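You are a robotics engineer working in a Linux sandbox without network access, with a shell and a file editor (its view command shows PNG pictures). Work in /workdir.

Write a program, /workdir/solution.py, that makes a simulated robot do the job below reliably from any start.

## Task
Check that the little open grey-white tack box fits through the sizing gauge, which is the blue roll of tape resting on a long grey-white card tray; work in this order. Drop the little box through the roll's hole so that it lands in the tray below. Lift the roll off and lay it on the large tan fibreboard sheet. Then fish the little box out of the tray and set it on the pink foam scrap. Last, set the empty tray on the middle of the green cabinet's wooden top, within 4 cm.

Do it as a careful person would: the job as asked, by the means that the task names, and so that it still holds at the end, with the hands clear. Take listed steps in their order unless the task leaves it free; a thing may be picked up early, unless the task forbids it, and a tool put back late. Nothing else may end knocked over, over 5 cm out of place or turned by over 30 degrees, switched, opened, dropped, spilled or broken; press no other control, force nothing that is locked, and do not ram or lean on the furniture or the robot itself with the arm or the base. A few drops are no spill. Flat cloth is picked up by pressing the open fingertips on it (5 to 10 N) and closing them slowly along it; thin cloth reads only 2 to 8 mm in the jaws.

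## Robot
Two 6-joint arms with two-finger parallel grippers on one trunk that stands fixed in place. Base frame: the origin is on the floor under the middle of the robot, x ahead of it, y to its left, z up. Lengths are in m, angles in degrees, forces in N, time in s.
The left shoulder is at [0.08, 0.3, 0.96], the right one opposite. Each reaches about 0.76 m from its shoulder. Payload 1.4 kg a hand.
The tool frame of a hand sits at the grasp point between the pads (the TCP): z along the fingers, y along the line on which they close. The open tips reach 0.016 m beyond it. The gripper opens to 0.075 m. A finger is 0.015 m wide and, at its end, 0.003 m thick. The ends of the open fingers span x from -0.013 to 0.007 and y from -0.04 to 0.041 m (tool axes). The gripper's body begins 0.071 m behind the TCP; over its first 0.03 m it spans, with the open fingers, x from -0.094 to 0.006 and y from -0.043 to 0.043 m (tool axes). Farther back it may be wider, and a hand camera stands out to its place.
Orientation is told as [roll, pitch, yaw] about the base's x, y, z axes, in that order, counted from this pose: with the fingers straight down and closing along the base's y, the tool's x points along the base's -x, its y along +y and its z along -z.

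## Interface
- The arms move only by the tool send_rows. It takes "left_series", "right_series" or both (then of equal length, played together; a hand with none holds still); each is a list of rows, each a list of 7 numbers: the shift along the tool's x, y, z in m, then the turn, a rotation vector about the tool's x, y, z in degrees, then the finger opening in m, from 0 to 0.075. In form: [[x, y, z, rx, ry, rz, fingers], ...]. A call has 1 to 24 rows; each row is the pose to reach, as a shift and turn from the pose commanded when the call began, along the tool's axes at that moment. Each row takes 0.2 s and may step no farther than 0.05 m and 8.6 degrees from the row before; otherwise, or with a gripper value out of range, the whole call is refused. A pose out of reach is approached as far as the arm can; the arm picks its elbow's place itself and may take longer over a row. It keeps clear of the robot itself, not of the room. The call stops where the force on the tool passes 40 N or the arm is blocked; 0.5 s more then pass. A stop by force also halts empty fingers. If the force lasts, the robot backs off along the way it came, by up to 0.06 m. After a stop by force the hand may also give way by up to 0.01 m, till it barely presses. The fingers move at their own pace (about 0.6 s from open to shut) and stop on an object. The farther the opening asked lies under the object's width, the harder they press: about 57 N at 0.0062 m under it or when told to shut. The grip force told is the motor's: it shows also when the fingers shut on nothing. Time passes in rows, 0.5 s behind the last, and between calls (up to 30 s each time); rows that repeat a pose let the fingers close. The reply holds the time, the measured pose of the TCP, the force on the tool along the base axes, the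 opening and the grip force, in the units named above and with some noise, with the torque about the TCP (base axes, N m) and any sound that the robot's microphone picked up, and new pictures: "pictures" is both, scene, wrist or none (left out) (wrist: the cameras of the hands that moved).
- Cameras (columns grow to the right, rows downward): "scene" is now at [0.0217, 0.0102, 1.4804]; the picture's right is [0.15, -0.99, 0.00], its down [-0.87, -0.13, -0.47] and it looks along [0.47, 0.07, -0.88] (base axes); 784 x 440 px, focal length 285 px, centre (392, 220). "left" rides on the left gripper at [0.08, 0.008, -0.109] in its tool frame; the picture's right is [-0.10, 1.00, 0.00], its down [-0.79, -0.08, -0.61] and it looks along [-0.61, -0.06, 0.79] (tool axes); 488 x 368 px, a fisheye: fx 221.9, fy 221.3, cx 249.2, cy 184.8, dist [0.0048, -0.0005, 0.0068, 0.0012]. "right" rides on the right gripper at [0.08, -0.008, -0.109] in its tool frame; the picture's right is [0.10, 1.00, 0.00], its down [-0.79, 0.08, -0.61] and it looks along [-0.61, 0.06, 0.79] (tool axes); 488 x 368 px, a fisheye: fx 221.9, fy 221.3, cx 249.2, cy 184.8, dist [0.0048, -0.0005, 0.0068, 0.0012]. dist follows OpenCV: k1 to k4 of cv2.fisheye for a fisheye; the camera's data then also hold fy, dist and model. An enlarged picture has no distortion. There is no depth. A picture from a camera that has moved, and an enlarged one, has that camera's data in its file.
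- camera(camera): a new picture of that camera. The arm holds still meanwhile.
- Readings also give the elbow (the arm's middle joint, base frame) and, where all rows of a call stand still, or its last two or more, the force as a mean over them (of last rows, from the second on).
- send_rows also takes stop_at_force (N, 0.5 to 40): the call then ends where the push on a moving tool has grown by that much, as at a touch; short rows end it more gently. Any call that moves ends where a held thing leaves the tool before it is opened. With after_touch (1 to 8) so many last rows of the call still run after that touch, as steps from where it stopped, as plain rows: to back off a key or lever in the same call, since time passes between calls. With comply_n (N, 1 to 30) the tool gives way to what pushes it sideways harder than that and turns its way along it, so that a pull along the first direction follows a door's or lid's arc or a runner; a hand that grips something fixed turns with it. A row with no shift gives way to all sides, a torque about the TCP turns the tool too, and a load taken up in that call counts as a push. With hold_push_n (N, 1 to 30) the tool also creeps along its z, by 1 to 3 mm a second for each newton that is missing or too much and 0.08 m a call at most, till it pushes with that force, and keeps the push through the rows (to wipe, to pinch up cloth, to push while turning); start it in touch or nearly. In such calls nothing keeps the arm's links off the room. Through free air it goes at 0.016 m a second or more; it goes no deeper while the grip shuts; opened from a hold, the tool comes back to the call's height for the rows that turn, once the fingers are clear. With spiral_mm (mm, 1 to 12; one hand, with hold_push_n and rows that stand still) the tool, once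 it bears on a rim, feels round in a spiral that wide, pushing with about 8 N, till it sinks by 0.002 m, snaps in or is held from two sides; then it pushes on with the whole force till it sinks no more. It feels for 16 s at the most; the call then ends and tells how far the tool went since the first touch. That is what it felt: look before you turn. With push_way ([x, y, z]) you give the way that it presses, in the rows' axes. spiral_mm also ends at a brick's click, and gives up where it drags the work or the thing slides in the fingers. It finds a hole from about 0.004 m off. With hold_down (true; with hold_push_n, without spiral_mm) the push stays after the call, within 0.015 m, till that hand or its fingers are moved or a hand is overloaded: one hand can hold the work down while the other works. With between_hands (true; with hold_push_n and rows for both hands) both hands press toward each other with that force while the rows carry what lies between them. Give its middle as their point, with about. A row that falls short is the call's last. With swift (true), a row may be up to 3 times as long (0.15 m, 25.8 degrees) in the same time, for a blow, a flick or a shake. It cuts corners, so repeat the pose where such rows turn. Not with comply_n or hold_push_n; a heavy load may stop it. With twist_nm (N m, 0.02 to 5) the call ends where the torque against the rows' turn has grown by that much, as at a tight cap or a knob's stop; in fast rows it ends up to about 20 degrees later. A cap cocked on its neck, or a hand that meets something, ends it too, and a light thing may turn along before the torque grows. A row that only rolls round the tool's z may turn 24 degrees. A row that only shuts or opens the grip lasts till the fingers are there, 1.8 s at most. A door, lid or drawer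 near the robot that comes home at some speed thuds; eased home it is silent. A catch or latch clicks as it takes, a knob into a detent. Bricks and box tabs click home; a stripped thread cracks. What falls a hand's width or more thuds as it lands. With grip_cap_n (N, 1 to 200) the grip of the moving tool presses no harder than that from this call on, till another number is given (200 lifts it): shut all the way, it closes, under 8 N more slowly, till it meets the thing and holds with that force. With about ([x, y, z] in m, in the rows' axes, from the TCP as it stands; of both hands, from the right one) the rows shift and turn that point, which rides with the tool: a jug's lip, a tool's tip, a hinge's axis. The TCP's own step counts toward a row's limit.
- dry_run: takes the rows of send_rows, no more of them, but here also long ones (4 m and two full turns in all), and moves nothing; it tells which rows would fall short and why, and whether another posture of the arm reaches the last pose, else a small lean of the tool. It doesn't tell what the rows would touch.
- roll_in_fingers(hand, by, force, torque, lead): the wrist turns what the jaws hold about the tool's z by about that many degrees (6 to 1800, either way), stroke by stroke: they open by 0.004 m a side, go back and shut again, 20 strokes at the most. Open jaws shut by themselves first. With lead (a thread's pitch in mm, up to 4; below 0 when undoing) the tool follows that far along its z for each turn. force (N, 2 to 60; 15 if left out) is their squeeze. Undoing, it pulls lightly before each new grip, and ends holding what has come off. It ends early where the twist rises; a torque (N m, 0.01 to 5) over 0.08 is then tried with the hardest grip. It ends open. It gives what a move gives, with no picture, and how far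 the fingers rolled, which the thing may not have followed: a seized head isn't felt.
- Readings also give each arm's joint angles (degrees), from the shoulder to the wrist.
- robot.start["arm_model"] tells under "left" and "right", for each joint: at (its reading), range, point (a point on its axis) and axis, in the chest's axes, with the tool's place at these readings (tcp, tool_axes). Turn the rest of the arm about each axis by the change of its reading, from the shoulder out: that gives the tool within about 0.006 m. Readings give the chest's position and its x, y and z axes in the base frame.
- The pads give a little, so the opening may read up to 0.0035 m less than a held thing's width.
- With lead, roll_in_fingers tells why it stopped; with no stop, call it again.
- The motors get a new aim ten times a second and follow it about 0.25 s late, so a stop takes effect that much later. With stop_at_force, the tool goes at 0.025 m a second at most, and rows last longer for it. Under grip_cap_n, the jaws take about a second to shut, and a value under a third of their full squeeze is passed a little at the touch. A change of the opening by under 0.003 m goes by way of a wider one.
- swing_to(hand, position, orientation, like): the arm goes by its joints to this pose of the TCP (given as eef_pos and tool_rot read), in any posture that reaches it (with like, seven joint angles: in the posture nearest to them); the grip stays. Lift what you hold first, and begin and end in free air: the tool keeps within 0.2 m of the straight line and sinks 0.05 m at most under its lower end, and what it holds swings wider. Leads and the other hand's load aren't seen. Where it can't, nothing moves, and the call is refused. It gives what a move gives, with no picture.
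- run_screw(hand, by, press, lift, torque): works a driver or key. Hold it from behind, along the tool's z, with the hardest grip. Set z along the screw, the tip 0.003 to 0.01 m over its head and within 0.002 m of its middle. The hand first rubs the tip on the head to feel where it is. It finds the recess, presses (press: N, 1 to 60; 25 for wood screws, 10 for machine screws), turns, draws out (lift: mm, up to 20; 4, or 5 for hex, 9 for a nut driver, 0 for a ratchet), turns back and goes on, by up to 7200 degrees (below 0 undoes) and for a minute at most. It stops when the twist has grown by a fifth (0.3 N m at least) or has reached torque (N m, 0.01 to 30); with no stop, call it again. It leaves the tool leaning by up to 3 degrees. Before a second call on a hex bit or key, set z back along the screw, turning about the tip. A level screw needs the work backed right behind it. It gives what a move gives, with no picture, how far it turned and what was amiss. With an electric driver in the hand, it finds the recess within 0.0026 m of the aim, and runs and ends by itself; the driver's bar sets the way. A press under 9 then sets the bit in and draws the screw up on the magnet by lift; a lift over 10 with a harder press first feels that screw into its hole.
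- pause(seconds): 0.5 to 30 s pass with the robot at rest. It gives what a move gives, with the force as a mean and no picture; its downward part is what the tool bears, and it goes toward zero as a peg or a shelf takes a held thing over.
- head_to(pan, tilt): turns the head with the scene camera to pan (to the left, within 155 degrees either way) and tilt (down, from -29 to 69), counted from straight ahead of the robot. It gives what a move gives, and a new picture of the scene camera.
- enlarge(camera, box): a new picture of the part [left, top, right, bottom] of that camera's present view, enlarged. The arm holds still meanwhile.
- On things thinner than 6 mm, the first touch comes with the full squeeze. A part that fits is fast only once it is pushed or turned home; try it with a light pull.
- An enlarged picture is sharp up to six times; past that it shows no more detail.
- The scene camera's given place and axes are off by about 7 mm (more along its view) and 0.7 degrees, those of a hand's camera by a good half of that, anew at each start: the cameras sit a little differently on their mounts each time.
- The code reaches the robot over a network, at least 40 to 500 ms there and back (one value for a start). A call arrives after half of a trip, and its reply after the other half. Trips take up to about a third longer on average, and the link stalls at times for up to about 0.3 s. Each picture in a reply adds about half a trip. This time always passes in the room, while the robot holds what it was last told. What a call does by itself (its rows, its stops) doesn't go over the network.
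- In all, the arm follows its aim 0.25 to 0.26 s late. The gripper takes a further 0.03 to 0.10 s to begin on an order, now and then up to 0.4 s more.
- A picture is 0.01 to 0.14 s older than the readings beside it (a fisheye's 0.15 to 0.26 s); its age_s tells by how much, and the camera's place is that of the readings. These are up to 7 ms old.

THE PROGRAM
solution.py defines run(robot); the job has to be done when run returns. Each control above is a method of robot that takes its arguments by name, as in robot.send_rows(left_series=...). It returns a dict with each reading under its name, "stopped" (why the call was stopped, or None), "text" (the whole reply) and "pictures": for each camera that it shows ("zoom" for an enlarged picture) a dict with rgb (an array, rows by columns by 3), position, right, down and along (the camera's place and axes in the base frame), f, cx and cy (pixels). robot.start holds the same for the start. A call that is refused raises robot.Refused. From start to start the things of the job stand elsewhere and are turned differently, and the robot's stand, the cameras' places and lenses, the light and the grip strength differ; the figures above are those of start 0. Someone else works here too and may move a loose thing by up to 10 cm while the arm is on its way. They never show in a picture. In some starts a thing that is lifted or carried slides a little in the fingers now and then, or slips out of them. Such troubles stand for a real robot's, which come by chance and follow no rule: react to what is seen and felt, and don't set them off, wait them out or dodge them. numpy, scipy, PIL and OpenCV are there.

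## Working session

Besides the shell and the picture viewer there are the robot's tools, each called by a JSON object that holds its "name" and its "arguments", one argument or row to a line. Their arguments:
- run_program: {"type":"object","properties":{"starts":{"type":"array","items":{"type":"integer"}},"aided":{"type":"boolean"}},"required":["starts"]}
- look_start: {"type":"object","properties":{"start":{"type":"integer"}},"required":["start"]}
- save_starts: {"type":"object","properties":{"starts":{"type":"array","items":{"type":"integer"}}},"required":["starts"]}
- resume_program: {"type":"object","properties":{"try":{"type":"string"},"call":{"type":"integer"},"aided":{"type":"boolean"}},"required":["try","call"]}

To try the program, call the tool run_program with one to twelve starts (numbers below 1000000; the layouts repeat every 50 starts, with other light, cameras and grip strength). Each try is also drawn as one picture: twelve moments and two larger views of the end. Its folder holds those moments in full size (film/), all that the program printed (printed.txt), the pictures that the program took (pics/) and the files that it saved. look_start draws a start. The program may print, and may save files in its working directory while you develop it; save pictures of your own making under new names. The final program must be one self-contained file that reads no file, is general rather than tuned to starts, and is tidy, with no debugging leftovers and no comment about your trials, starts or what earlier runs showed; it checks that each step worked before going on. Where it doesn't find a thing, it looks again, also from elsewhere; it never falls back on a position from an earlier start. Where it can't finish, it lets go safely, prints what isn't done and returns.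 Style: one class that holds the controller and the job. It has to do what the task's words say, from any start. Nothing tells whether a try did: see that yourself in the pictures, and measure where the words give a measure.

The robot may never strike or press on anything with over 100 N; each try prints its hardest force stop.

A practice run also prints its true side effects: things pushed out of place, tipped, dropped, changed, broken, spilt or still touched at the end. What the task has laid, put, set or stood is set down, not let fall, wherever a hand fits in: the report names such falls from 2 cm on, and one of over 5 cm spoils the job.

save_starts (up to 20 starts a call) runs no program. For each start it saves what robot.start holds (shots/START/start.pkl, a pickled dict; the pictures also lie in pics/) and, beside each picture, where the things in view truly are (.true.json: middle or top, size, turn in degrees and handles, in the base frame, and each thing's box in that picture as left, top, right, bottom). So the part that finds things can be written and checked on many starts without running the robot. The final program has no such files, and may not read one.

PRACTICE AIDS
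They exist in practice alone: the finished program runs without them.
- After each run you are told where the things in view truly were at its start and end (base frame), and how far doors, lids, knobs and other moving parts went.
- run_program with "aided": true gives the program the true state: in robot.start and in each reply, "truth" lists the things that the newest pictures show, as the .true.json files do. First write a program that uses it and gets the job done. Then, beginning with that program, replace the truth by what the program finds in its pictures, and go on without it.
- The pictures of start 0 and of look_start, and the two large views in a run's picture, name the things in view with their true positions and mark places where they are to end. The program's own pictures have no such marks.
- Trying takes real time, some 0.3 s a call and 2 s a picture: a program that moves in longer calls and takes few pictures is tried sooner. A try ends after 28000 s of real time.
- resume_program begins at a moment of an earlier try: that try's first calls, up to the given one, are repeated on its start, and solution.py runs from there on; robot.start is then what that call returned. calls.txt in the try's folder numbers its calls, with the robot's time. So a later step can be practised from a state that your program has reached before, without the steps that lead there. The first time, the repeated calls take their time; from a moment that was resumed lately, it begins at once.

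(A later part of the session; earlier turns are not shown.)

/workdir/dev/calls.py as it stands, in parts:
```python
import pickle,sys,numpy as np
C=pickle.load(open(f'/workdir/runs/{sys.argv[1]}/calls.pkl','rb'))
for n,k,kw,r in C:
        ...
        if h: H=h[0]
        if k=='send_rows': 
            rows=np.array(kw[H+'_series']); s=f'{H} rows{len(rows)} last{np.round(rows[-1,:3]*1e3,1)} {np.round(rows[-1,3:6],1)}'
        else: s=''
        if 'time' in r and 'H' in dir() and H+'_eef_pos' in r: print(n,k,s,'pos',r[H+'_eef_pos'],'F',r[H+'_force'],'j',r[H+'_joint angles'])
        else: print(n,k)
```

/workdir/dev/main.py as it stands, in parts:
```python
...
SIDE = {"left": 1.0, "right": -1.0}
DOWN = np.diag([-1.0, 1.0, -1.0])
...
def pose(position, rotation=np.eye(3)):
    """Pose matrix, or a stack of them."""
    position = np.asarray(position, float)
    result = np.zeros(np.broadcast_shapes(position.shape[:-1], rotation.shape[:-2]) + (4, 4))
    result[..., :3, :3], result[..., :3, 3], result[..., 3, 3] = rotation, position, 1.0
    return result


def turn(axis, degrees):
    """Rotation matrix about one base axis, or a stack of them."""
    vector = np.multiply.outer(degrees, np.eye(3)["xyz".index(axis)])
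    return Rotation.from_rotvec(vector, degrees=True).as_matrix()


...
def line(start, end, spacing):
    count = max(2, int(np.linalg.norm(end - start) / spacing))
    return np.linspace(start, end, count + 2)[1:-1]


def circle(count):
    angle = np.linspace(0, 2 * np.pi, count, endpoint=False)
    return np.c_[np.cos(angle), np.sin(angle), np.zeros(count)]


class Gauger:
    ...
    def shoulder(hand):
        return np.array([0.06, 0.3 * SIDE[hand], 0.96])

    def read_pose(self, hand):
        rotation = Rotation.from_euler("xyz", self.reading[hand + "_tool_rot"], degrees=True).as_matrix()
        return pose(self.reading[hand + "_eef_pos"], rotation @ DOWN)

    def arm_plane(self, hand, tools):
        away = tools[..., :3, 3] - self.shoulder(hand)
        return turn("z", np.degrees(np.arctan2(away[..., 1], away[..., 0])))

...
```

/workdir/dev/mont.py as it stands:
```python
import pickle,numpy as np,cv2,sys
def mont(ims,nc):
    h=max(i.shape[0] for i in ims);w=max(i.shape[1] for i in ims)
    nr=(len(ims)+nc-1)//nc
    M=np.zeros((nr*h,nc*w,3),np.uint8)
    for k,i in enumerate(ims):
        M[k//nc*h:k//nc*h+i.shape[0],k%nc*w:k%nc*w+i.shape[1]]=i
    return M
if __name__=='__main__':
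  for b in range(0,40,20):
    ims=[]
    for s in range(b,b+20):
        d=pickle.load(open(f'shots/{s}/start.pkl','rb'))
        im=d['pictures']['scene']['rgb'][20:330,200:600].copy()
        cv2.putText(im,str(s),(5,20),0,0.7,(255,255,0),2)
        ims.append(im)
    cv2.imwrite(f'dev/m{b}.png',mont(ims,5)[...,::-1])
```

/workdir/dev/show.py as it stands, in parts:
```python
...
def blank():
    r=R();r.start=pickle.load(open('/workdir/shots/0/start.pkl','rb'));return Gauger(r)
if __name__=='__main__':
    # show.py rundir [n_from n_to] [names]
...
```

```bash
cd /workdir/dev; cat > t11.py <<'EOF'
from show import *
import glob
import matplotlib; matplotlib.use('Agg'); import matplotlib.pyplot as plt
g=blank()
def ik(hand,tools):
    wrist = pose(tools[..., :3, 3] + tools[..., :3, :3] @ [-0.044, 0, -0.1664])
    plane = np.swapaxes(g.arm_plane(hand, wrist), -1, -2)
    axes = plane @ tools[..., :3, :3]
    out, _, rise = np.moveaxis((plane @ (wrist[..., :3, 3] - g.shoulder(hand))[..., None])[..., 0], -1, 0)
    slope = np.arctan2(axes[..., 2, 2], axes[..., 0, 2])
    out, rise = out - 0.02 - 0.074 * np.cos(slope), rise - 0.074 * np.sin(slope)
    upper, fore, span = 0.264, 0.2522, np.hypot(out, rise)
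    bend = np.arccos(np.clip((span ** 2 - upper ** 2 - fore ** 2) / (2 * upper * fore), -1, 1))
    lift = np.arctan2(rise, out) + np.arctan2(fore * np.sin(bend), upper + fore * np.cos(bend))
    pitch = np.degrees(lift - bend - slope) - 13.76
    return np.array([np.degrees(np.arctan2(plane[0,1],plane[0,0])),np.degrees(lift),np.degrees(bend),pitch]),np.hypot(*(tools[:2,3]-g.shoulder(hand)[:2]))
def rp(r,h): return pose(r[h+'_eef_pos'],Rotation.from_euler('xyz',r[h+'_tool_rot'],degrees=True).as_matrix()@DOWN)
def series(run,h):
    C=pickle.load(open(run+'/calls.pkl','rb'));out=[];aim=None
    first=next(r for n,k,kw,r in C if h+'_eef_pos' in r);aim=rp(first,h);prev=ik(h,aim)[0]
    for i,(n,k,kw,r) in enumerate(C):
        if k=='send_rows' and h+'_series' in kw:
            rows=np.array(kw[h+'_series']);A=[aim@pose(x[:3],Rotation.from_rotvec(x[3:6],degrees=True).as_matrix()) for x in rows];aim=A[-1]
            j=i
            while j+1<len(C) and C[j+1][1]=='pause': j+=1
            R=rp(C[j][3],h)
            if r['stopped']: break
            qa,reach=ik(h,R);qc,_=ik(h,aim)
            out.append((n,qc-qa,qa-prev,reach,len(rows),np.array(C[j][3][h+'_joint angles']),qa));prev=qa
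    return out
if __name__=='__main__':
    runs=sorted(glob.glob('../runs/010*'))[:6]
    fig,ax=plt.subplots(len(runs),4,figsize=(16,13))
    for i,run in enumerate(runs):
        for h,m in (('left','x'),('right','o')):
            S=series(run,h)
            S=[s for s in S if s[4]<=6]
            if not S: continue
            for j in range(4):
                ax[i,j].scatter([np.clip(s[2][j],-4,4) for s in S],[s[1][j] for s in S],c=[s[3] for s in S],marker=m,vmin=.3,vmax=.7,cmap='jet');ax[i,j].grid(True);ax[i,j].set_title(run[-7:]+' '+['yaw','lift','bend','pitch'][j])
    plt.tight_layout();plt.savefig('a.png',dpi=80)
EOF
python t11.py
```

```text
Traceback (most recent call last):
  File "/workdir/dev/t11.py", line 3, in <module>
    import matplotlib; matplotlib.use('Agg'); import matplotlib.pyplot as plt
    ^^^^^^^^^^^^^^^^^
ModuleNotFoundError: No module named 'matplotlib'
```

View /workdir/dev/a.png

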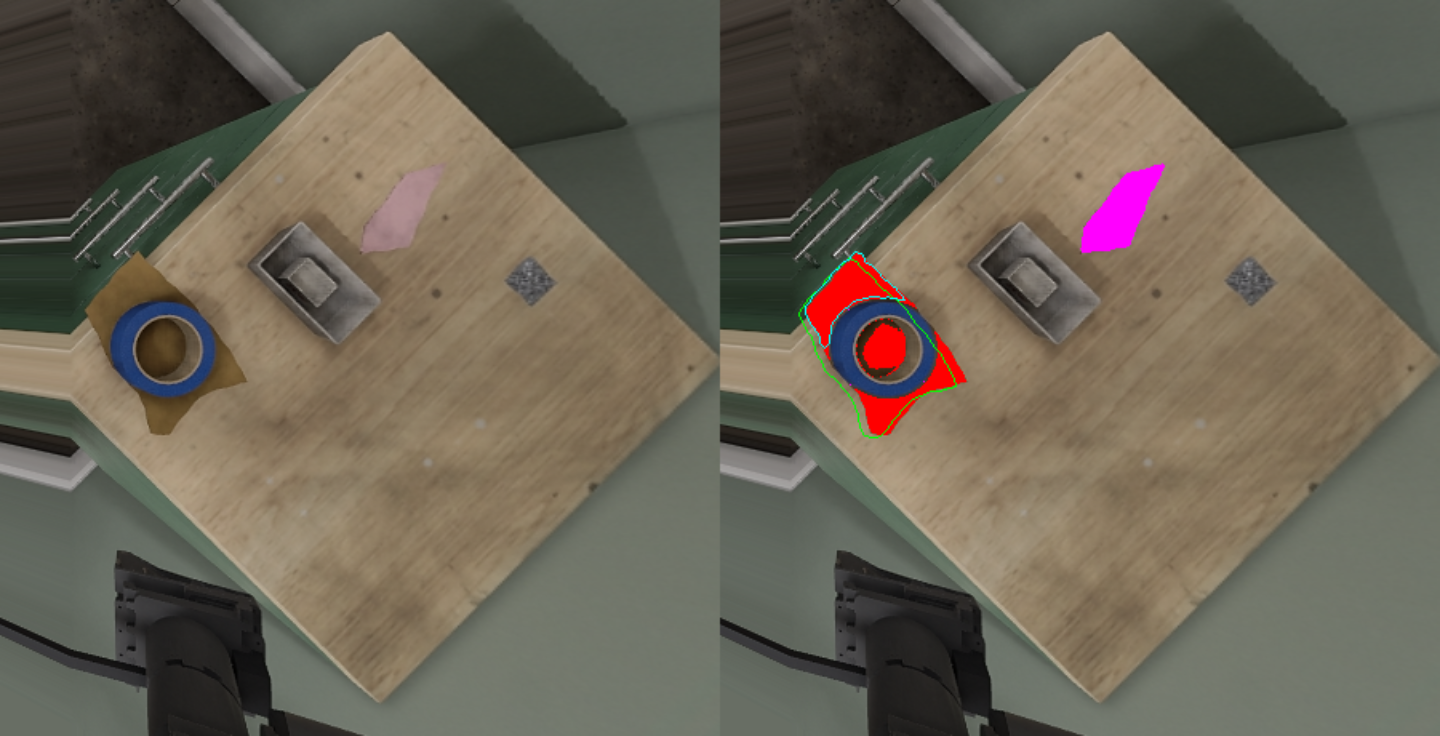

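```bash
cd /workdir/dev; python - <<'EOF'
s=open('t11.py').read()
s=s.replace("import matplotlib; matplotlib.use('Agg'); import matplotlib.pyplot as plt\n","")
s=s[:s.index("if __name__")]+'''
if __name__=='__main__':
    runs=sorted(glob.glob('../runs/010*'))[3:8];rows=[]
    for i,run in enumerate(runs):
        ims=[]
        for j in range(4):
            im=np.full((200,340,3),255,np.uint8)
            for y in range(-2,3): cv2.line(im,(0,100-40*y),(340,100-40*y),(200,200,200) if y else (0,0,0))
            cv2.line(im,(170,0),(170,200),(0,0,0));cv2.rectangle(im,(0,0),(339,199),(0,0,0))
            cv2.putText(im,run[-7:]+' '+['yaw','lift','bend','pitch'][j],(4,14),0,.45,(0,0,0))
            for h,m in (('left',1),('right',-1)):
                for s in series(run,h):
                    col=cv2.applyColorMap(np.uint8([[np.clip((s[3]-.3)/.4*255,0,255)]]),cv2.COLORMAP_JET)[0,0].tolist()
                    cv2.circle(im,(int(170+40*np.clip(s[2][j],-4,4)),int(100-40*s[1][j])),3,col,m)
            ims.append(im)
        rows.append(np.hstack(ims))
    cv2.imwrite('a.png',np.vstack(rows))
'''
open('t11.py','w').write(s)
EOF
python t11.py
```

```text
(no output)
```

View /workdir/dev/a.png

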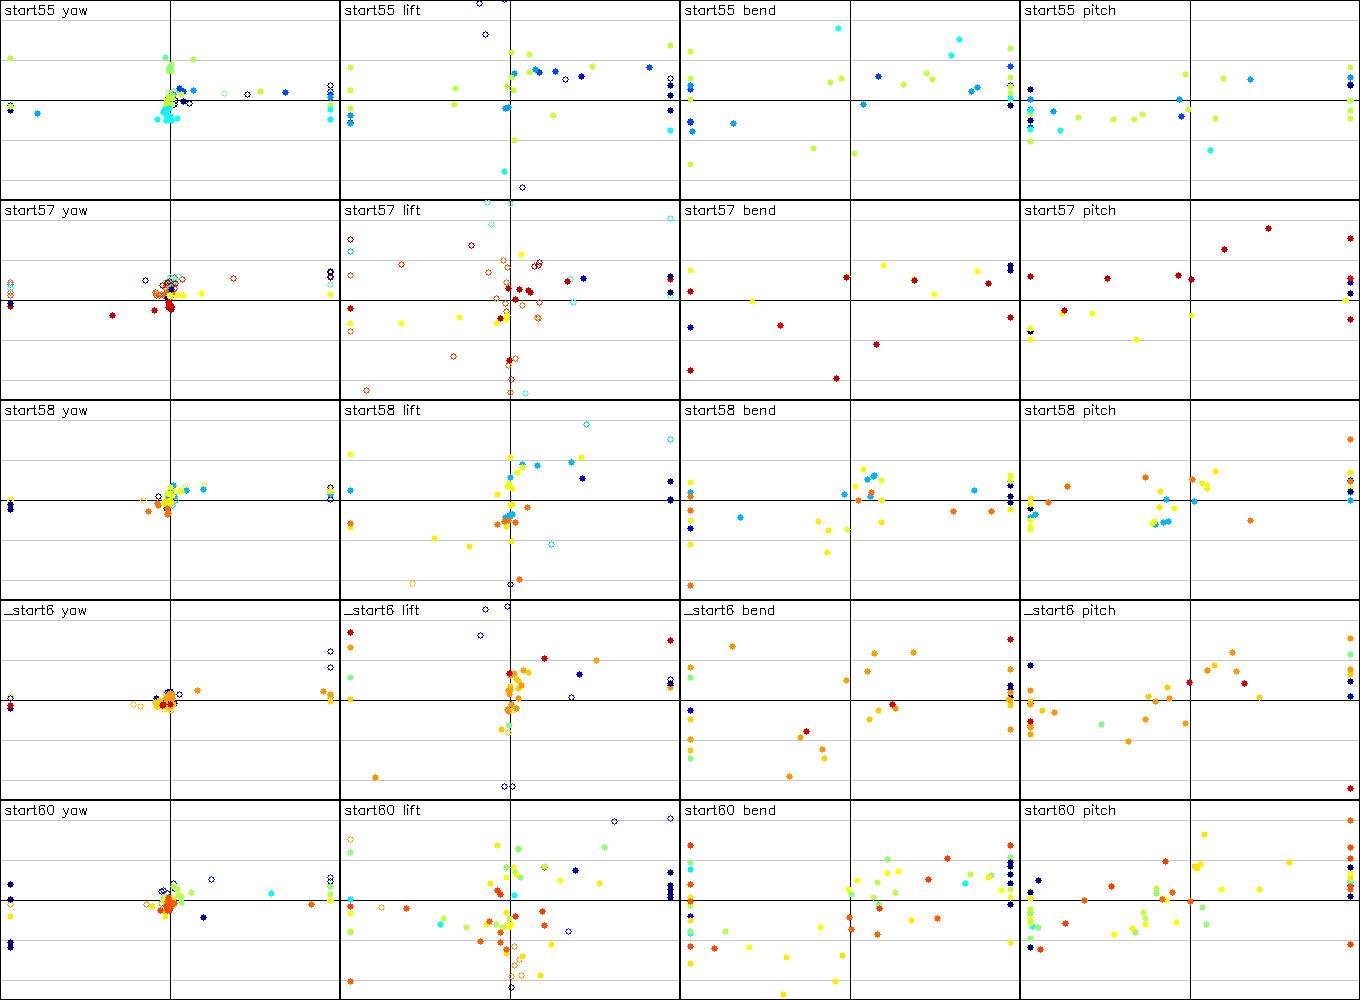

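```bash
cd /workdir/dev; cat > t12.py <<'EOF'
from t11 import *
np.set_printoptions(precision=1,suppress=True,linewidth=200)
for s in series('../runs/010_start57','left')[:42]: print(s[0],'err',s[1],'moved',s[2],'reach %.2f'%s[3],s[4],s[5],s[6])
EOF
python t12.py
```

```text
1 err [  0.   -5.5 -27.9  22.4] moved [-0. -0. -0.  0.] reach 0.34 6 [-0.5 25.2  0.  77.5 77.9 89.7 -0.3] [ 0.5 64.9 63.7 78. ]
3 err [  0.5  -5.5 -22.2  17.2] moved [ -0.6  49.4  42.  -17.7] reach 0.22 7 [  0.1 -24.3   0.  119.5  60.3  90.    0. ] [ -0.1 114.2 105.7  60.3]
14 err [  0.4   1.2 -15.9  18.8] moved [-20.1 -32.3  -7.5 -40.2] reach 0.42 14 [ 20.2   8.1   0.  111.9  20.1  64.  -28.3] [-20.2  81.9  98.3  20. ]
18 err [  0.4   3.8 -13.7  18.7] moved [ 0.1 -1.8  5.7 -9.6] reach 0.43 3 [ 20.1   9.9   0.  117.7  10.4  61.9 -26.7] [-20.1  80.1 103.9  10.5]
21 err [  0.2   4.3 -12.9  18.2] moved [-0.1 -0.3  0.8 -1.4] reach 0.43 1 [ 20.1  10.1   0.  118.6   9.   62.1 -26.3] [-20.1  79.8 104.8   9.1]
23 err [  0.1   4.5 -12.7  18.1] moved [ 0.   0.1  1.  -0.8] reach 0.42 1 [ 20.2  10.1   0.  119.5   8.3  62.1 -26.3] [-20.1  79.9 105.8   8.3]
25 err [  0.1   5.4 -12.1  18.6] moved [-0.1 -1.5  2.5 -4.3] reach 0.42 2 [ 20.2  11.6   0.  122.    4.   62.1 -26.2] [-20.2  78.4 108.3   4. ]
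27 err [  0.2   5.4 -12.3  19.1] moved [-0.1 -0.1  0.3 -0.6] reach 0.42 1 [ 20.3  11.7   0.  122.3   3.5  62.6 -25.8] [-20.3  78.4 108.6   3.4]
29 err [  0.2   4.9 -14.6  19.3] moved [ 0.1  2.1 -2.   5. ] reach 0.42 2 [ 20.2   9.5   0.  120.4   8.4  62.6 -25.9] [-20.2  80.5 106.6   8.4]
32 err [  0.5  -5.  -24.2  20.4] moved [  1.6 -44.4 -82.4  29.7] reach 0.63 12 [ 18.6  54.1   0.   37.5  38.4  69.2 -16. ] [-18.6  36.1  24.2  38.2]
36 err [  0.5  -5.6 -24.8  20.6] moved [ 0.3 -0.9  0.6 -1.4] reach 0.64 2 [ 18.3  54.9   0.   38.4  36.8  69.2 -16. ] [-18.3  35.1  24.8  36.8]
38 err [  0.6  -5.9 -26.1  21.3] moved [ 0.1 -0.4  1.3 -1.3] reach 0.64 1 [ 18.2  55.3   0.   39.8  35.5  69.2 -16. ] [-18.2  34.8  26.1  35.5]
42 err [  0.4  -6.1 -26.6  21.6] moved [-0.  -0.1  0.6 -0.6] reach 0.64 1 [ 18.2  55.3   0.   40.3  34.8  69.2 -16. ] [-18.2  34.7  26.6  34.8]
44 err [  0.4  -7.5 -32.3  24.9] moved [ 0.  -0.4  5.6 -5.1] reach 0.64 2 [ 18.2  55.8   0.   45.8  30.   69.2 -16. ] [-18.2  34.3  32.3  29.8]
46 err [  0.4  -6.8 -30.5  24.2] moved [-0.   0.2 -1.8  1.6] reach 0.64 1 [ 18.2  55.5   0.   44.2  31.4  69.2 -16. ] [-18.2  34.5  30.5  31.4]
49 err [  0.4  -6.7 -30.3  24.1] moved [-0.  -0.1 -0.1  0.1] reach 0.64 1 [ 18.2  55.5   0.   44.1  31.4  69.4 -16. ] [-18.2  34.4  30.3  31.5]
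51 err [ 0.4  2.6 -7.2 12. ] moved [  0.1  -5.9 -23.1  16. ] reach 0.64 3 [ 18.1  61.2   0.   21.5  47.2  69.4 -16. ] [-18.1  28.5   7.2  47.5]
53 err [  0.6  -6.6 -22.9  18.3] moved [19.1 86.4 97.1 11.9] reach 0.23 13 [ -0.9 -25.    0.  118.1  59.4  88.3   0.9] [  0.9 115.  104.3  59.4]
58 err [  0.2  -0.8 -14.6  15.7] moved [-22.  -80.8 -89.7  -9.6] reach 0.62 13 [ 21.   56.    0.   28.   50.  104.2  17.3] [-21.   34.1  14.6  49.8]
62 err [  0.1  -5.2 -27.4  22.6] moved [ -0.3   1.2  12.8 -11.3] reach 0.63 3 [ 21.3  54.7   0.   41.   38.6 104.3  17.4] [-21.3  35.4  27.4  38.4]
64 err [  0.1  -4.8 -26.8  22.2] moved [-0.2  0.1 -0.6  1. ] reach 0.63 1 [ 21.4  54.6   0.   40.5  39.5 104.4  17.5] [-21.5  35.5  26.8  39.4]
67 err [  0.2  -5.9 -29.1  22.8] moved [-0.1  0.8  2.2 -1.3] reach 0.62 1 [ 21.5  53.8   0.   42.8  38.1 104.6  17.8] [-21.6  36.2  29.1  38.1]
69 err [  0.2  -9.1 -36.2  26.6] moved [-0.   1.1  7.1 -5.9] reach 0.62 2 [ 21.6  52.7   0.   49.8  32.2 104.6  17.9] [-21.6  37.3  36.2  32.2]
71 err [  0.2  -9.1 -35.7  26.6] moved [-0.   0.1 -0.5  0.1] reach 0.62 1 [ 21.6  52.7   0.   49.3  32.4 104.6  17.8] [-21.6  37.4  35.7  32.3]
73 err [  0.2  -9.  -35.5  26.7] moved [-0.  -0.1 -0.1 -0.1] reach 0.62 1 [ 21.6  52.6   0.   49.4  32.1 104.5  17.9] [-21.6  37.4  35.5  32.3]
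75 err [  0.2  -2.3 -19.9  17.5] moved [  0.1  -3.6 -15.7  13.2] reach 0.62 3 [ 21.6  56.2   0.   33.6  45.5 104.6  17.9] [-21.5  33.8  19.9  45.4]
78 err [  0.4   0.1 -17.2  17.6] moved [ 12.3  31.3  57.  -13. ] reach 0.48 10 [  9.2  24.9   0.   90.7  32.4 119.2  42.7] [-9.2 65.1 76.9 32.5]
82 err [  0.6   1.9 -14.8  16.9] moved [ 0.2 -0.5  4.7 -5.7] reach 0.48 2 [  9.   25.4   0.   95.3  26.8 119.2  42.8] [-9.  64.6 81.6 26.8]
84 err [  0.6   2.4 -13.6  16.7] moved [ 0.  -0.6  1.5 -2.5] reach 0.48 2 [  9.   26.    0.   96.8  24.3 119.3  42.8] [-9.  64.  83.1 24.3]
87 err [  0.5   2.4 -13.7  17.3] moved [ 0.1  0.   0.1 -0.6] reach 0.48 1 [  8.9  26.    0.   96.9  23.7 119.2  42.8] [-8.9 64.  83.2 23.7]
89 err [  0.4   0.5 -18.6  19.3] moved [-0.   1.5 -5.5  7.9] reach 0.48 3 [  9.   24.4   0.   91.4  31.6 119.2  42.8] [-9.  65.6 77.6 31.6]
91 err [  0.4  -2.3 -23.1  20.8] moved [ 0.   0.4 -6.7  8.1] reach 0.48 3 [  9.   24.1   0.   84.7  39.7 119.2  42.7] [-9.  65.9 70.9 39.7]
93 err [  0.7  -6.2 -22.4  17.7] moved [10.1 51.6 36.9 17.1] reach 0.23 11 [ -1.2 -27.5   0.  121.6  56.8  88.4   1.6] [  1.2 117.5 107.8  56.8]
98 err [  0.1   0.6 -12.4  14.2] moved [-21.  -87.9 -95.4  -6.4] reach 0.62 14 [ 19.8  60.4   0.   26.2  50.4  70.  -19.7] [-19.8  29.6  12.4  50.4]
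101 err [  0.1   0.9 -11.2  13.9] moved [-0.3 -2.7 -1.2 -0.7] reach 0.63 3 [ 20.2  63.2   0.   24.8  49.8  70.  -19.7] [-20.1  26.9  11.2  49.8]
103 err [  0.2   0.7 -17.   16.7] moved [-0.4 -0.5  5.9 -3.6] reach 0.62 1 [ 20.5  63.6   0.   30.9  46.1  70.  -19.6] [-20.5  26.4  17.   46.1]
106 err [  0.3  -0.1 -14.2  15.8] moved [ 0.1  0.7 -2.9  1.2] reach 0.63 1 [ 20.4  62.7   0.   28.3  47.1  69.5 -19.7] [-20.4  27.1  14.2  47.4]
109 err [  0.3   0.  -17.1  16.8] moved [ 0.  -0.3  2.9 -1.2] reach 0.62 1 [ 20.4  63.2   0.   30.9  46.1  69.5 -19.8] [-20.4  26.8  17.1  46.2]
111 err [  0.3  -0.5 -16.7  17.1] moved [ 0.   0.7 -0.4 -0. ] reach 0.63 1 [ 20.3  62.8   0.   30.   46.4  69.5 -19.8] [-20.3  27.5  16.7  46.1]
113 err [  0.4  -0.3 -16.4  17. ] moved [ 0.  -0.1 -0.2  0.1] reach 0.63 1 [ 20.3  62.8   0.   29.9  46.4  69.5 -19.8] [-20.3  27.4  16.4  46.3]
115 err [  0.4  -1.4 -16.9  17.1] moved [-0.1 -1.4  0.5 -2.7] reach 0.63 3 [ 20.4  64.1   0.   30.6  43.6  69.5 -19.8] [-20.4  26.   16.9  43.6]
117 err [  0.4  -2.  -18.8  18.9] moved [ 0.1  0.   1.9 -2.3] reach 0.64 1 [ 20.3  64.2   0.   32.2  41.4  69.2 -19.8] [-20.3  26.   18.8  41.3]
```

```bash
cd /workdir/dev; python - <<'EOF'
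s=open('t11.py').read()
s=s.replace("first=next(r for n,k,kw,r in C if h+'_eef_pos' in r);aim=rp(first,h);prev=ik(h,aim)[0]",
"""aim=pose([0.28,0.3*SIDE[h],1.0],turn('y',-25)@DOWN)
    for x in [np.array(kw[h+'_series'])[-1] for n,k,kw,r in C if h+'_series' in kw][:2][::-1]: aim=aim@np.linalg.inv(pose(x[:3],Rotation.from_rotvec(x[3:6],degrees=True).as_matrix()))
    prev=ik(h,aim)[0]""")
s=s.replace("out.append((n,qc-qa,qa-prev,","out.append((n,qc-qa,qa-(ik(h,A[-2])[0] if len(A)>3 else prev),")
open('t11.py','w').write(s)
EOF
python t11.py; python t12.py | sed -n 1,42p | cut -c1-90
```

```text
1 err [-0.3  0.8 -0.4  0.2] moved [ 0.3 -0.8 -2.8  3. ] reach 0.34 6 [-0.5 25.2  0.  77.5 
3 err [ 0.1  0.7  0.8 -0.6] moved [-0.2  9.4  6.7 -2. ] reach 0.22 7 [  0.1 -24.3   0.  11
14 err [-0.1 -0.5  0.3 -0.1] moved [ 0.1 -0.6  3.1 -4.4] reach 0.42 14 [ 20.2   8.1   0.  
18 err [-0.  -0.3  0.4 -0.3] moved [ 0.1 -1.8  5.7 -9.6] reach 0.43 3 [ 20.1   9.9   0.  1
21 err [-0.2 -0.2  0.8 -0.8] moved [-0.1 -0.3  0.8 -1.4] reach 0.43 1 [ 20.1  10.1   0.  1
23 err [-0.3 -0.3  0.7 -1. ] moved [ 0.   0.1  1.  -0.8] reach 0.42 1 [ 20.2  10.1   0.  1
25 err [-0.3 -0.6  0.2 -0.6] moved [-0.1 -1.5  2.5 -4.3] reach 0.42 2 [ 20.2  11.6   0.  1
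27 err [-0.2 -0.6 -0.  -0. ] moved [-0.1 -0.1  0.3 -0.6] reach 0.42 1 [ 20.3  11.7   0.  1
29 err [-0.2  0.7 -0.5  0.2] moved [ 0.1  2.1 -2.   5. ] reach 0.42 2 [ 20.2   9.5   0.  1
32 err [ 0.2 -1.2 -1.6  0.9] moved [ -0.1  -8.8 -16.    5.9] reach 0.63 12 [ 18.6  54.1   
36 err [ 0.2 -0.6  0.5 -0.6] moved [ 0.3 -0.9  0.6 -1.4] reach 0.64 2 [ 18.3  54.9   0.   
38 err [ 0.2 -0.   1.3 -1. ] moved [ 0.1 -0.4  1.3 -1.3] reach 0.64 1 [ 18.2  55.3   0.   
42 err [ 0.1 -0.4  0.5 -0.5] moved [-0.  -0.1  0.6 -0.6] reach 0.64 1 [ 18.2  55.3   0.   
44 err [ 0.1  0.7  0.5 -0.4] moved [ 0.  -0.4  5.6 -5.1] reach 0.64 2 [ 18.2  55.8   0.   
46 err [ 0.1  0.3 -0.4  0.4] moved [-0.   0.2 -1.8  1.6] reach 0.64 1 [ 18.2  55.5   0.   
49 err [ 0.1  0.4 -0.3  0.3] moved [-0.  -0.1 -0.1  0.1] reach 0.64 1 [ 18.2  55.5   0.   
51 err [ 0.1 -0.2  1.4 -0.4] moved [  0.1  -5.9 -23.1  16. ] reach 0.64 3 [ 18.1  61.2   0
53 err [0.2 0.1 0.6 0.5] moved [4.8 4.8 1.7 4.3] reach 0.23 13 [ -0.9 -25.    0.  118.1  5
58 err [-0.2 -1.4 -1.7  1.2] moved [ 0.3 -0.3  1.2 -2.4] reach 0.62 13 [ 21.   56.    0.  
62 err [-0.3  0.8  0.1  0.2] moved [ -0.3   1.2  12.8 -11.3] reach 0.63 3 [ 21.3  54.7   0
64 err [-0.3  0.4 -1.3  0.9] moved [-0.2  0.1 -0.6  1. ] reach 0.63 1 [ 21.4  54.6   0.   
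67 err [-0.2  1.7  1.8 -1.3] moved [-0.1  0.8  2.2 -1.3] reach 0.62 1 [ 21.5  53.8   0.   
69 err [-0.2  1.3  1.  -1.1] moved [-0.   1.1  7.1 -5.9] reach 0.62 2 [ 21.6  52.7   0.   
71 err [-0.2  0.7  0.1 -0.3] moved [-0.   0.1 -0.5  0.1] reach 0.62 1 [ 21.6  52.7   0.   
73 err [-0.1  0.8  0.2 -0.3] moved [-0.  -0.1 -0.1 -0.1] reach 0.62 1 [ 21.6  52.6   0.   
75 err [-0.2  0.7  0.8 -1.2] moved [  0.1  -3.6 -15.7  13.2] reach 0.62 3 [ 21.6  56.2   0
78 err [ 0.  -0.1  0.2 -1. ] moved [-0.  -0.6  3.  -2.9] reach 0.48 10 [  9.2  24.9   0.  
82 err [ 0.3 -0.1  0.2 -1.1] moved [ 0.2 -0.5  4.7 -5.7] reach 0.48 2 [  9.   25.4   0.   
84 err [ 0.3 -0.4  0.4 -1.1] moved [ 0.  -0.6  1.5 -2.5] reach 0.48 2 [  9.   26.    0.   
87 err [ 0.2 -0.4  0.3 -0.5] moved [ 0.1  0.   0.1 -0.6] reach 0.48 1 [  8.9  26.    0.   
89 err [ 0.   0.8 -0.5  0.5] moved [-0.   1.5 -5.5  7.9] reach 0.48 3 [  9.   24.4   0.   
91 err [-0.   0.8 -0.7  0.6] moved [ 0.   0.4 -6.7  8.1] reach 0.48 3 [  9.   24.1   0.   
93 err [0.3 0.3 0.5 0.2] moved [1.6 5.1 1.9 4.5] reach 0.23 11 [ -1.2 -27.5   0.  121.6  5
98 err [-0.2 -0.2  0.7 -0.5] moved [ 0.2 -1.   0.7 -2.1] reach 0.62 14 [ 19.8  60.4   0.  
101 err [-0.2 -0.9  0.2 -0.1] moved [-0.3 -2.7 -1.2 -0.7] reach 0.63 3 [ 20.2  63.2   0.  
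103 err [-0.2  1.8  0.6 -0.6] moved [-0.4 -0.5  5.9 -3.6] reach 0.62 1 [ 20.5  63.6   0.  
106 err [-0.1 -1.  -0.9  0.8] moved [ 0.1  0.7 -2.9  1.2] reach 0.63 1 [ 20.4  62.7   0.  
109 err [ 0.   0.8 -0.2 -0.1] moved [ 0.  -0.3  2.9 -1.2] reach 0.62 1 [ 20.4  63.2   0.  
111 err [-0.  -0.7 -1.9  1.3] moved [ 0.   0.7 -0.4 -0. ] reach 0.63 1 [ 20.3  62.8   0.  
113 err [ 0.  -0.8 -2.3  1.6] moved [ 0.  -0.1 -0.2  0.1] reach 0.63 1 [ 20.3  62.8   0.  
115 err [ 0.1 -0.7  0.2 -0.1] moved [-0.1 -1.4  0.5 -2.7] reach 0.63 3 [ 20.4  64.1   0.  
117 err [0.1 0.1 1.2 0.2] moved [ 0.1  0.   1.9 -2.3] reach 0.64 1 [ 20.3  64.2   0.   32.
```

View /workdir/dev/a.png

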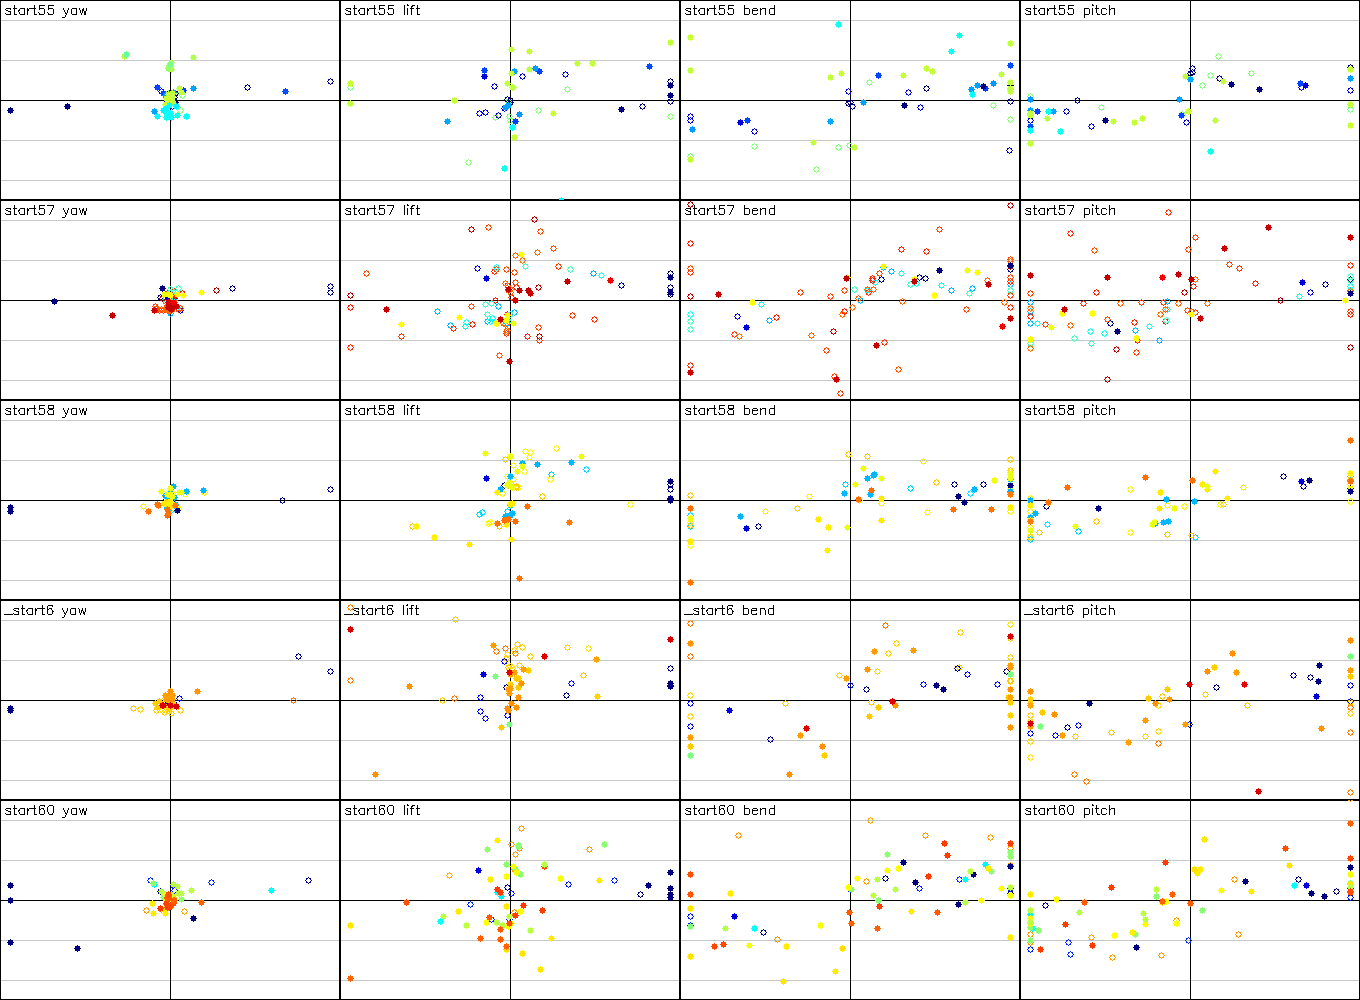

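```bash
cd /workdir/dev; cat > t13.py <<'EOF'
from t11 import *
np.set_printoptions(precision=2,suppress=True,linewidth=200)
D=[]
for run in sorted(glob.glob('../runs/010*')):
    for h in SIDE:
        S=series(run,h)
        for a,b in zip(S,S[1:]):
            if b[4]<=4 and b[3]>0.4:
                dqc=(b[6]+b[1])-(a[6]+a[1])
                D.append(np.r_[a[1],dqc,b[1],b[3],b[6]])
D=np.array(D);print(len(D))
def zerr(E,D):
    q=np.radians(D[:,13:17]);r=D[:,12]
    r1=r-0.02; r2=r1-0.264*np.cos(q[:,1]); r3=r2-0.2522*np.cos(q[:,1]-q[:,2])
    return -1e3*np.radians(E[:,1]*r1-E[:,2]*r2-E[:,3]*r3)
z=zerr(D[:,8:12],D);print('z miss std',z.std(),z.mean(),np.percentile(z,[1,5,50,95,99]))
P=np.zeros((len(D),4))
for j in range(4):
    best=min((np.std(D[:,8+j]-np.clip(k*D[:,j]+m*D[:,4+j],-d,d)),d,k,m) for d in np.arange(.1,2,.1) for k in (0,.5,1) for m in (.3,.5,1,2))
    P[:,j]=np.clip(best[2]*D[:,j]+best[3]*D[:,4+j],-best[1],best[1])
    print(j,D[:,8+j].std(),D[:,8+j].mean(),np.round(best,2))
r=z-zerr(P,D);print('resid',r.std(),np.percentile(r,[1,5,50,95,99]))
zprev=zerr(D[:,0:4],D);print('resid of keep-trim',(z-zprev).std(),np.percentile(z-zprev,[1,5,50,95,99]))
for lo,hi in ((0,15),(15,25),(25,40),(40,60),(60,120)):
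    k=(D[:,15]>=lo)&(D[:,15]<hi);print(lo,hi,k.sum(),'z',z[k].std().round(1),'change',(z-zprev)[k].std().round(1),'resid',r[k].std().round(1))
EOF
python t13.py
```

```text
573
z miss std 6.685730128301767 -1.0861735499703997 [-13.2  -10.58  -1.52   8.18  15.56]
0 0.20319811010001262 0.006055283398617453 [0.09 0.8  1.   0.3 ]
1 1.0688501575007616 -0.03783133349140479 [0.64 1.9  0.5  0.3 ]
2 1.5655198029020412 -0.27732407018359884 [1.31 1.1  0.5  0.3 ]
3 1.3249376417667145 0.14870848313632853 [1.12 0.9  0.5  0.3 ]
resid 5.113606283059373 [-14.93  -9.12  -1.68   6.66  13.17]
resid of keep-trim 6.489992116467705 [-20.28 -12.01   0.2    8.27  14.76]
0 15 18 z 6.5 change 10.2 resid 10.2
15 25 55 z 7.0 change 9.0 resid 7.3
25 40 168 z 5.8 change 5.2 resid 4.6
40 60 207 z 6.0 change 5.2 resid 4.1
60 120 125 z 7.8 change 7.3 resid 4.6
```

```bash
cd /workdir; for n in box roll tray foam sheet; do echo -n "$n: "; grep -ah "look $n True" runs/010*/log.txt runs/009*/log.txt | awk '{print substr($5,2)}' | sort -n | tr '\n' ' '; echo; done; echo -n "inhand: "; grep -ah "inhand" runs/010*/log.txt | awk '{print substr($4,2)}' | sort -n | head -30 | tr '\n' ' '; cd dev; python show.py ../runs/010_start55 14 32 box
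```

```text
box: 0.52 0.70 0.72 0.77 0.82 0.82 0.82 0.83 0.84 0.85 0.85 0.86 0.86 0.87 0.87 0.88 0.88 0.88 0.88 0.89 0.89 0.89 0.89 0.89 0.89 0.90 0.90 0.90 0.90 0.90 0.90 0.91 0.91 0.91 0.91 0.92 0.92 0.92 0.92 0.92 0.93 0.93 0.93 0.94 
roll: 0.72 0.73 0.73 0.73 0.74 0.74 0.74 0.74 0.75 0.75 0.75 0.75 0.75 0.75 0.75 0.76 0.76 0.76 0.76 0.76 0.76 0.76 0.76 0.76 0.77 0.77 0.77 0.77 0.77 0.77 0.77 0.77 0.77 0.77 0.77 0.78 0.78 0.78 0.78 0.78 0.78 0.78 0.78 0.78 0.78 0.79 0.79 0.79 0.79 0.79 0.79 0.80 0.80 0.80 0.80 0.80 0.80 0.81 0.81 0.81 0.82 0.82 0.82 0.82 0.82 0.83 0.83 0.83 0.83 0.83 0.83 0.83 0.84 0.84 0.84 0.84 0.84 0.85 0.85 0.85 0.85 0.85 0.86 0.87 0.87 0.88 
tray: 0.68 0.71 0.72 0.75 0.76 0.76 0.77 0.77 0.77 0.77 0.77 0.77 0.77 0.78 0.78 0.78 0.78 0.78 0.79 0.79 0.79 0.79 0.80 0.80 0.80 0.80 0.80 0.80 0.80 0.80 0.80 0.80 0.81 0.81 0.81 0.81 0.81 0.81 0.81 0.82 0.82 0.82 0.82 0.83 0.83 0.83 0.83 0.83 0.83 0.84 0.84 0.84 0.84 0.85 0.85 0.85 0.85 0.85 0.85 0.86 0.86 0.86 0.86 0.87 0.87 0.87 0.89 0.89 
foam: 0.56 0.88 0.89 0.91 0.91 0.91 0.91 0.92 0.93 0.93 0.93 0.93 0.94 0.94 0.94 0.94 0.94 
sheet: 0.53 0.53 0.59 0.60 0.64 0.70 0.72 0.72 0.74 0.77 0.79 0.81 0.83 0.86 0.86 0.86 0.88 0.89 0.89 0.90 0.91 0.91 0.91 0.91 
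inhand: 0.51 0.58 0.60 0.60 0.61 0.61 0.62 0.63 0.64 0.64 0.65 0.65 0.66 0.66 0.66 0.66 0.67 0.69 0.69 0.70 0.70 0.70 0.71 0.72 0.72 0.72 0.72 0.72 0.72 0.73 4
```

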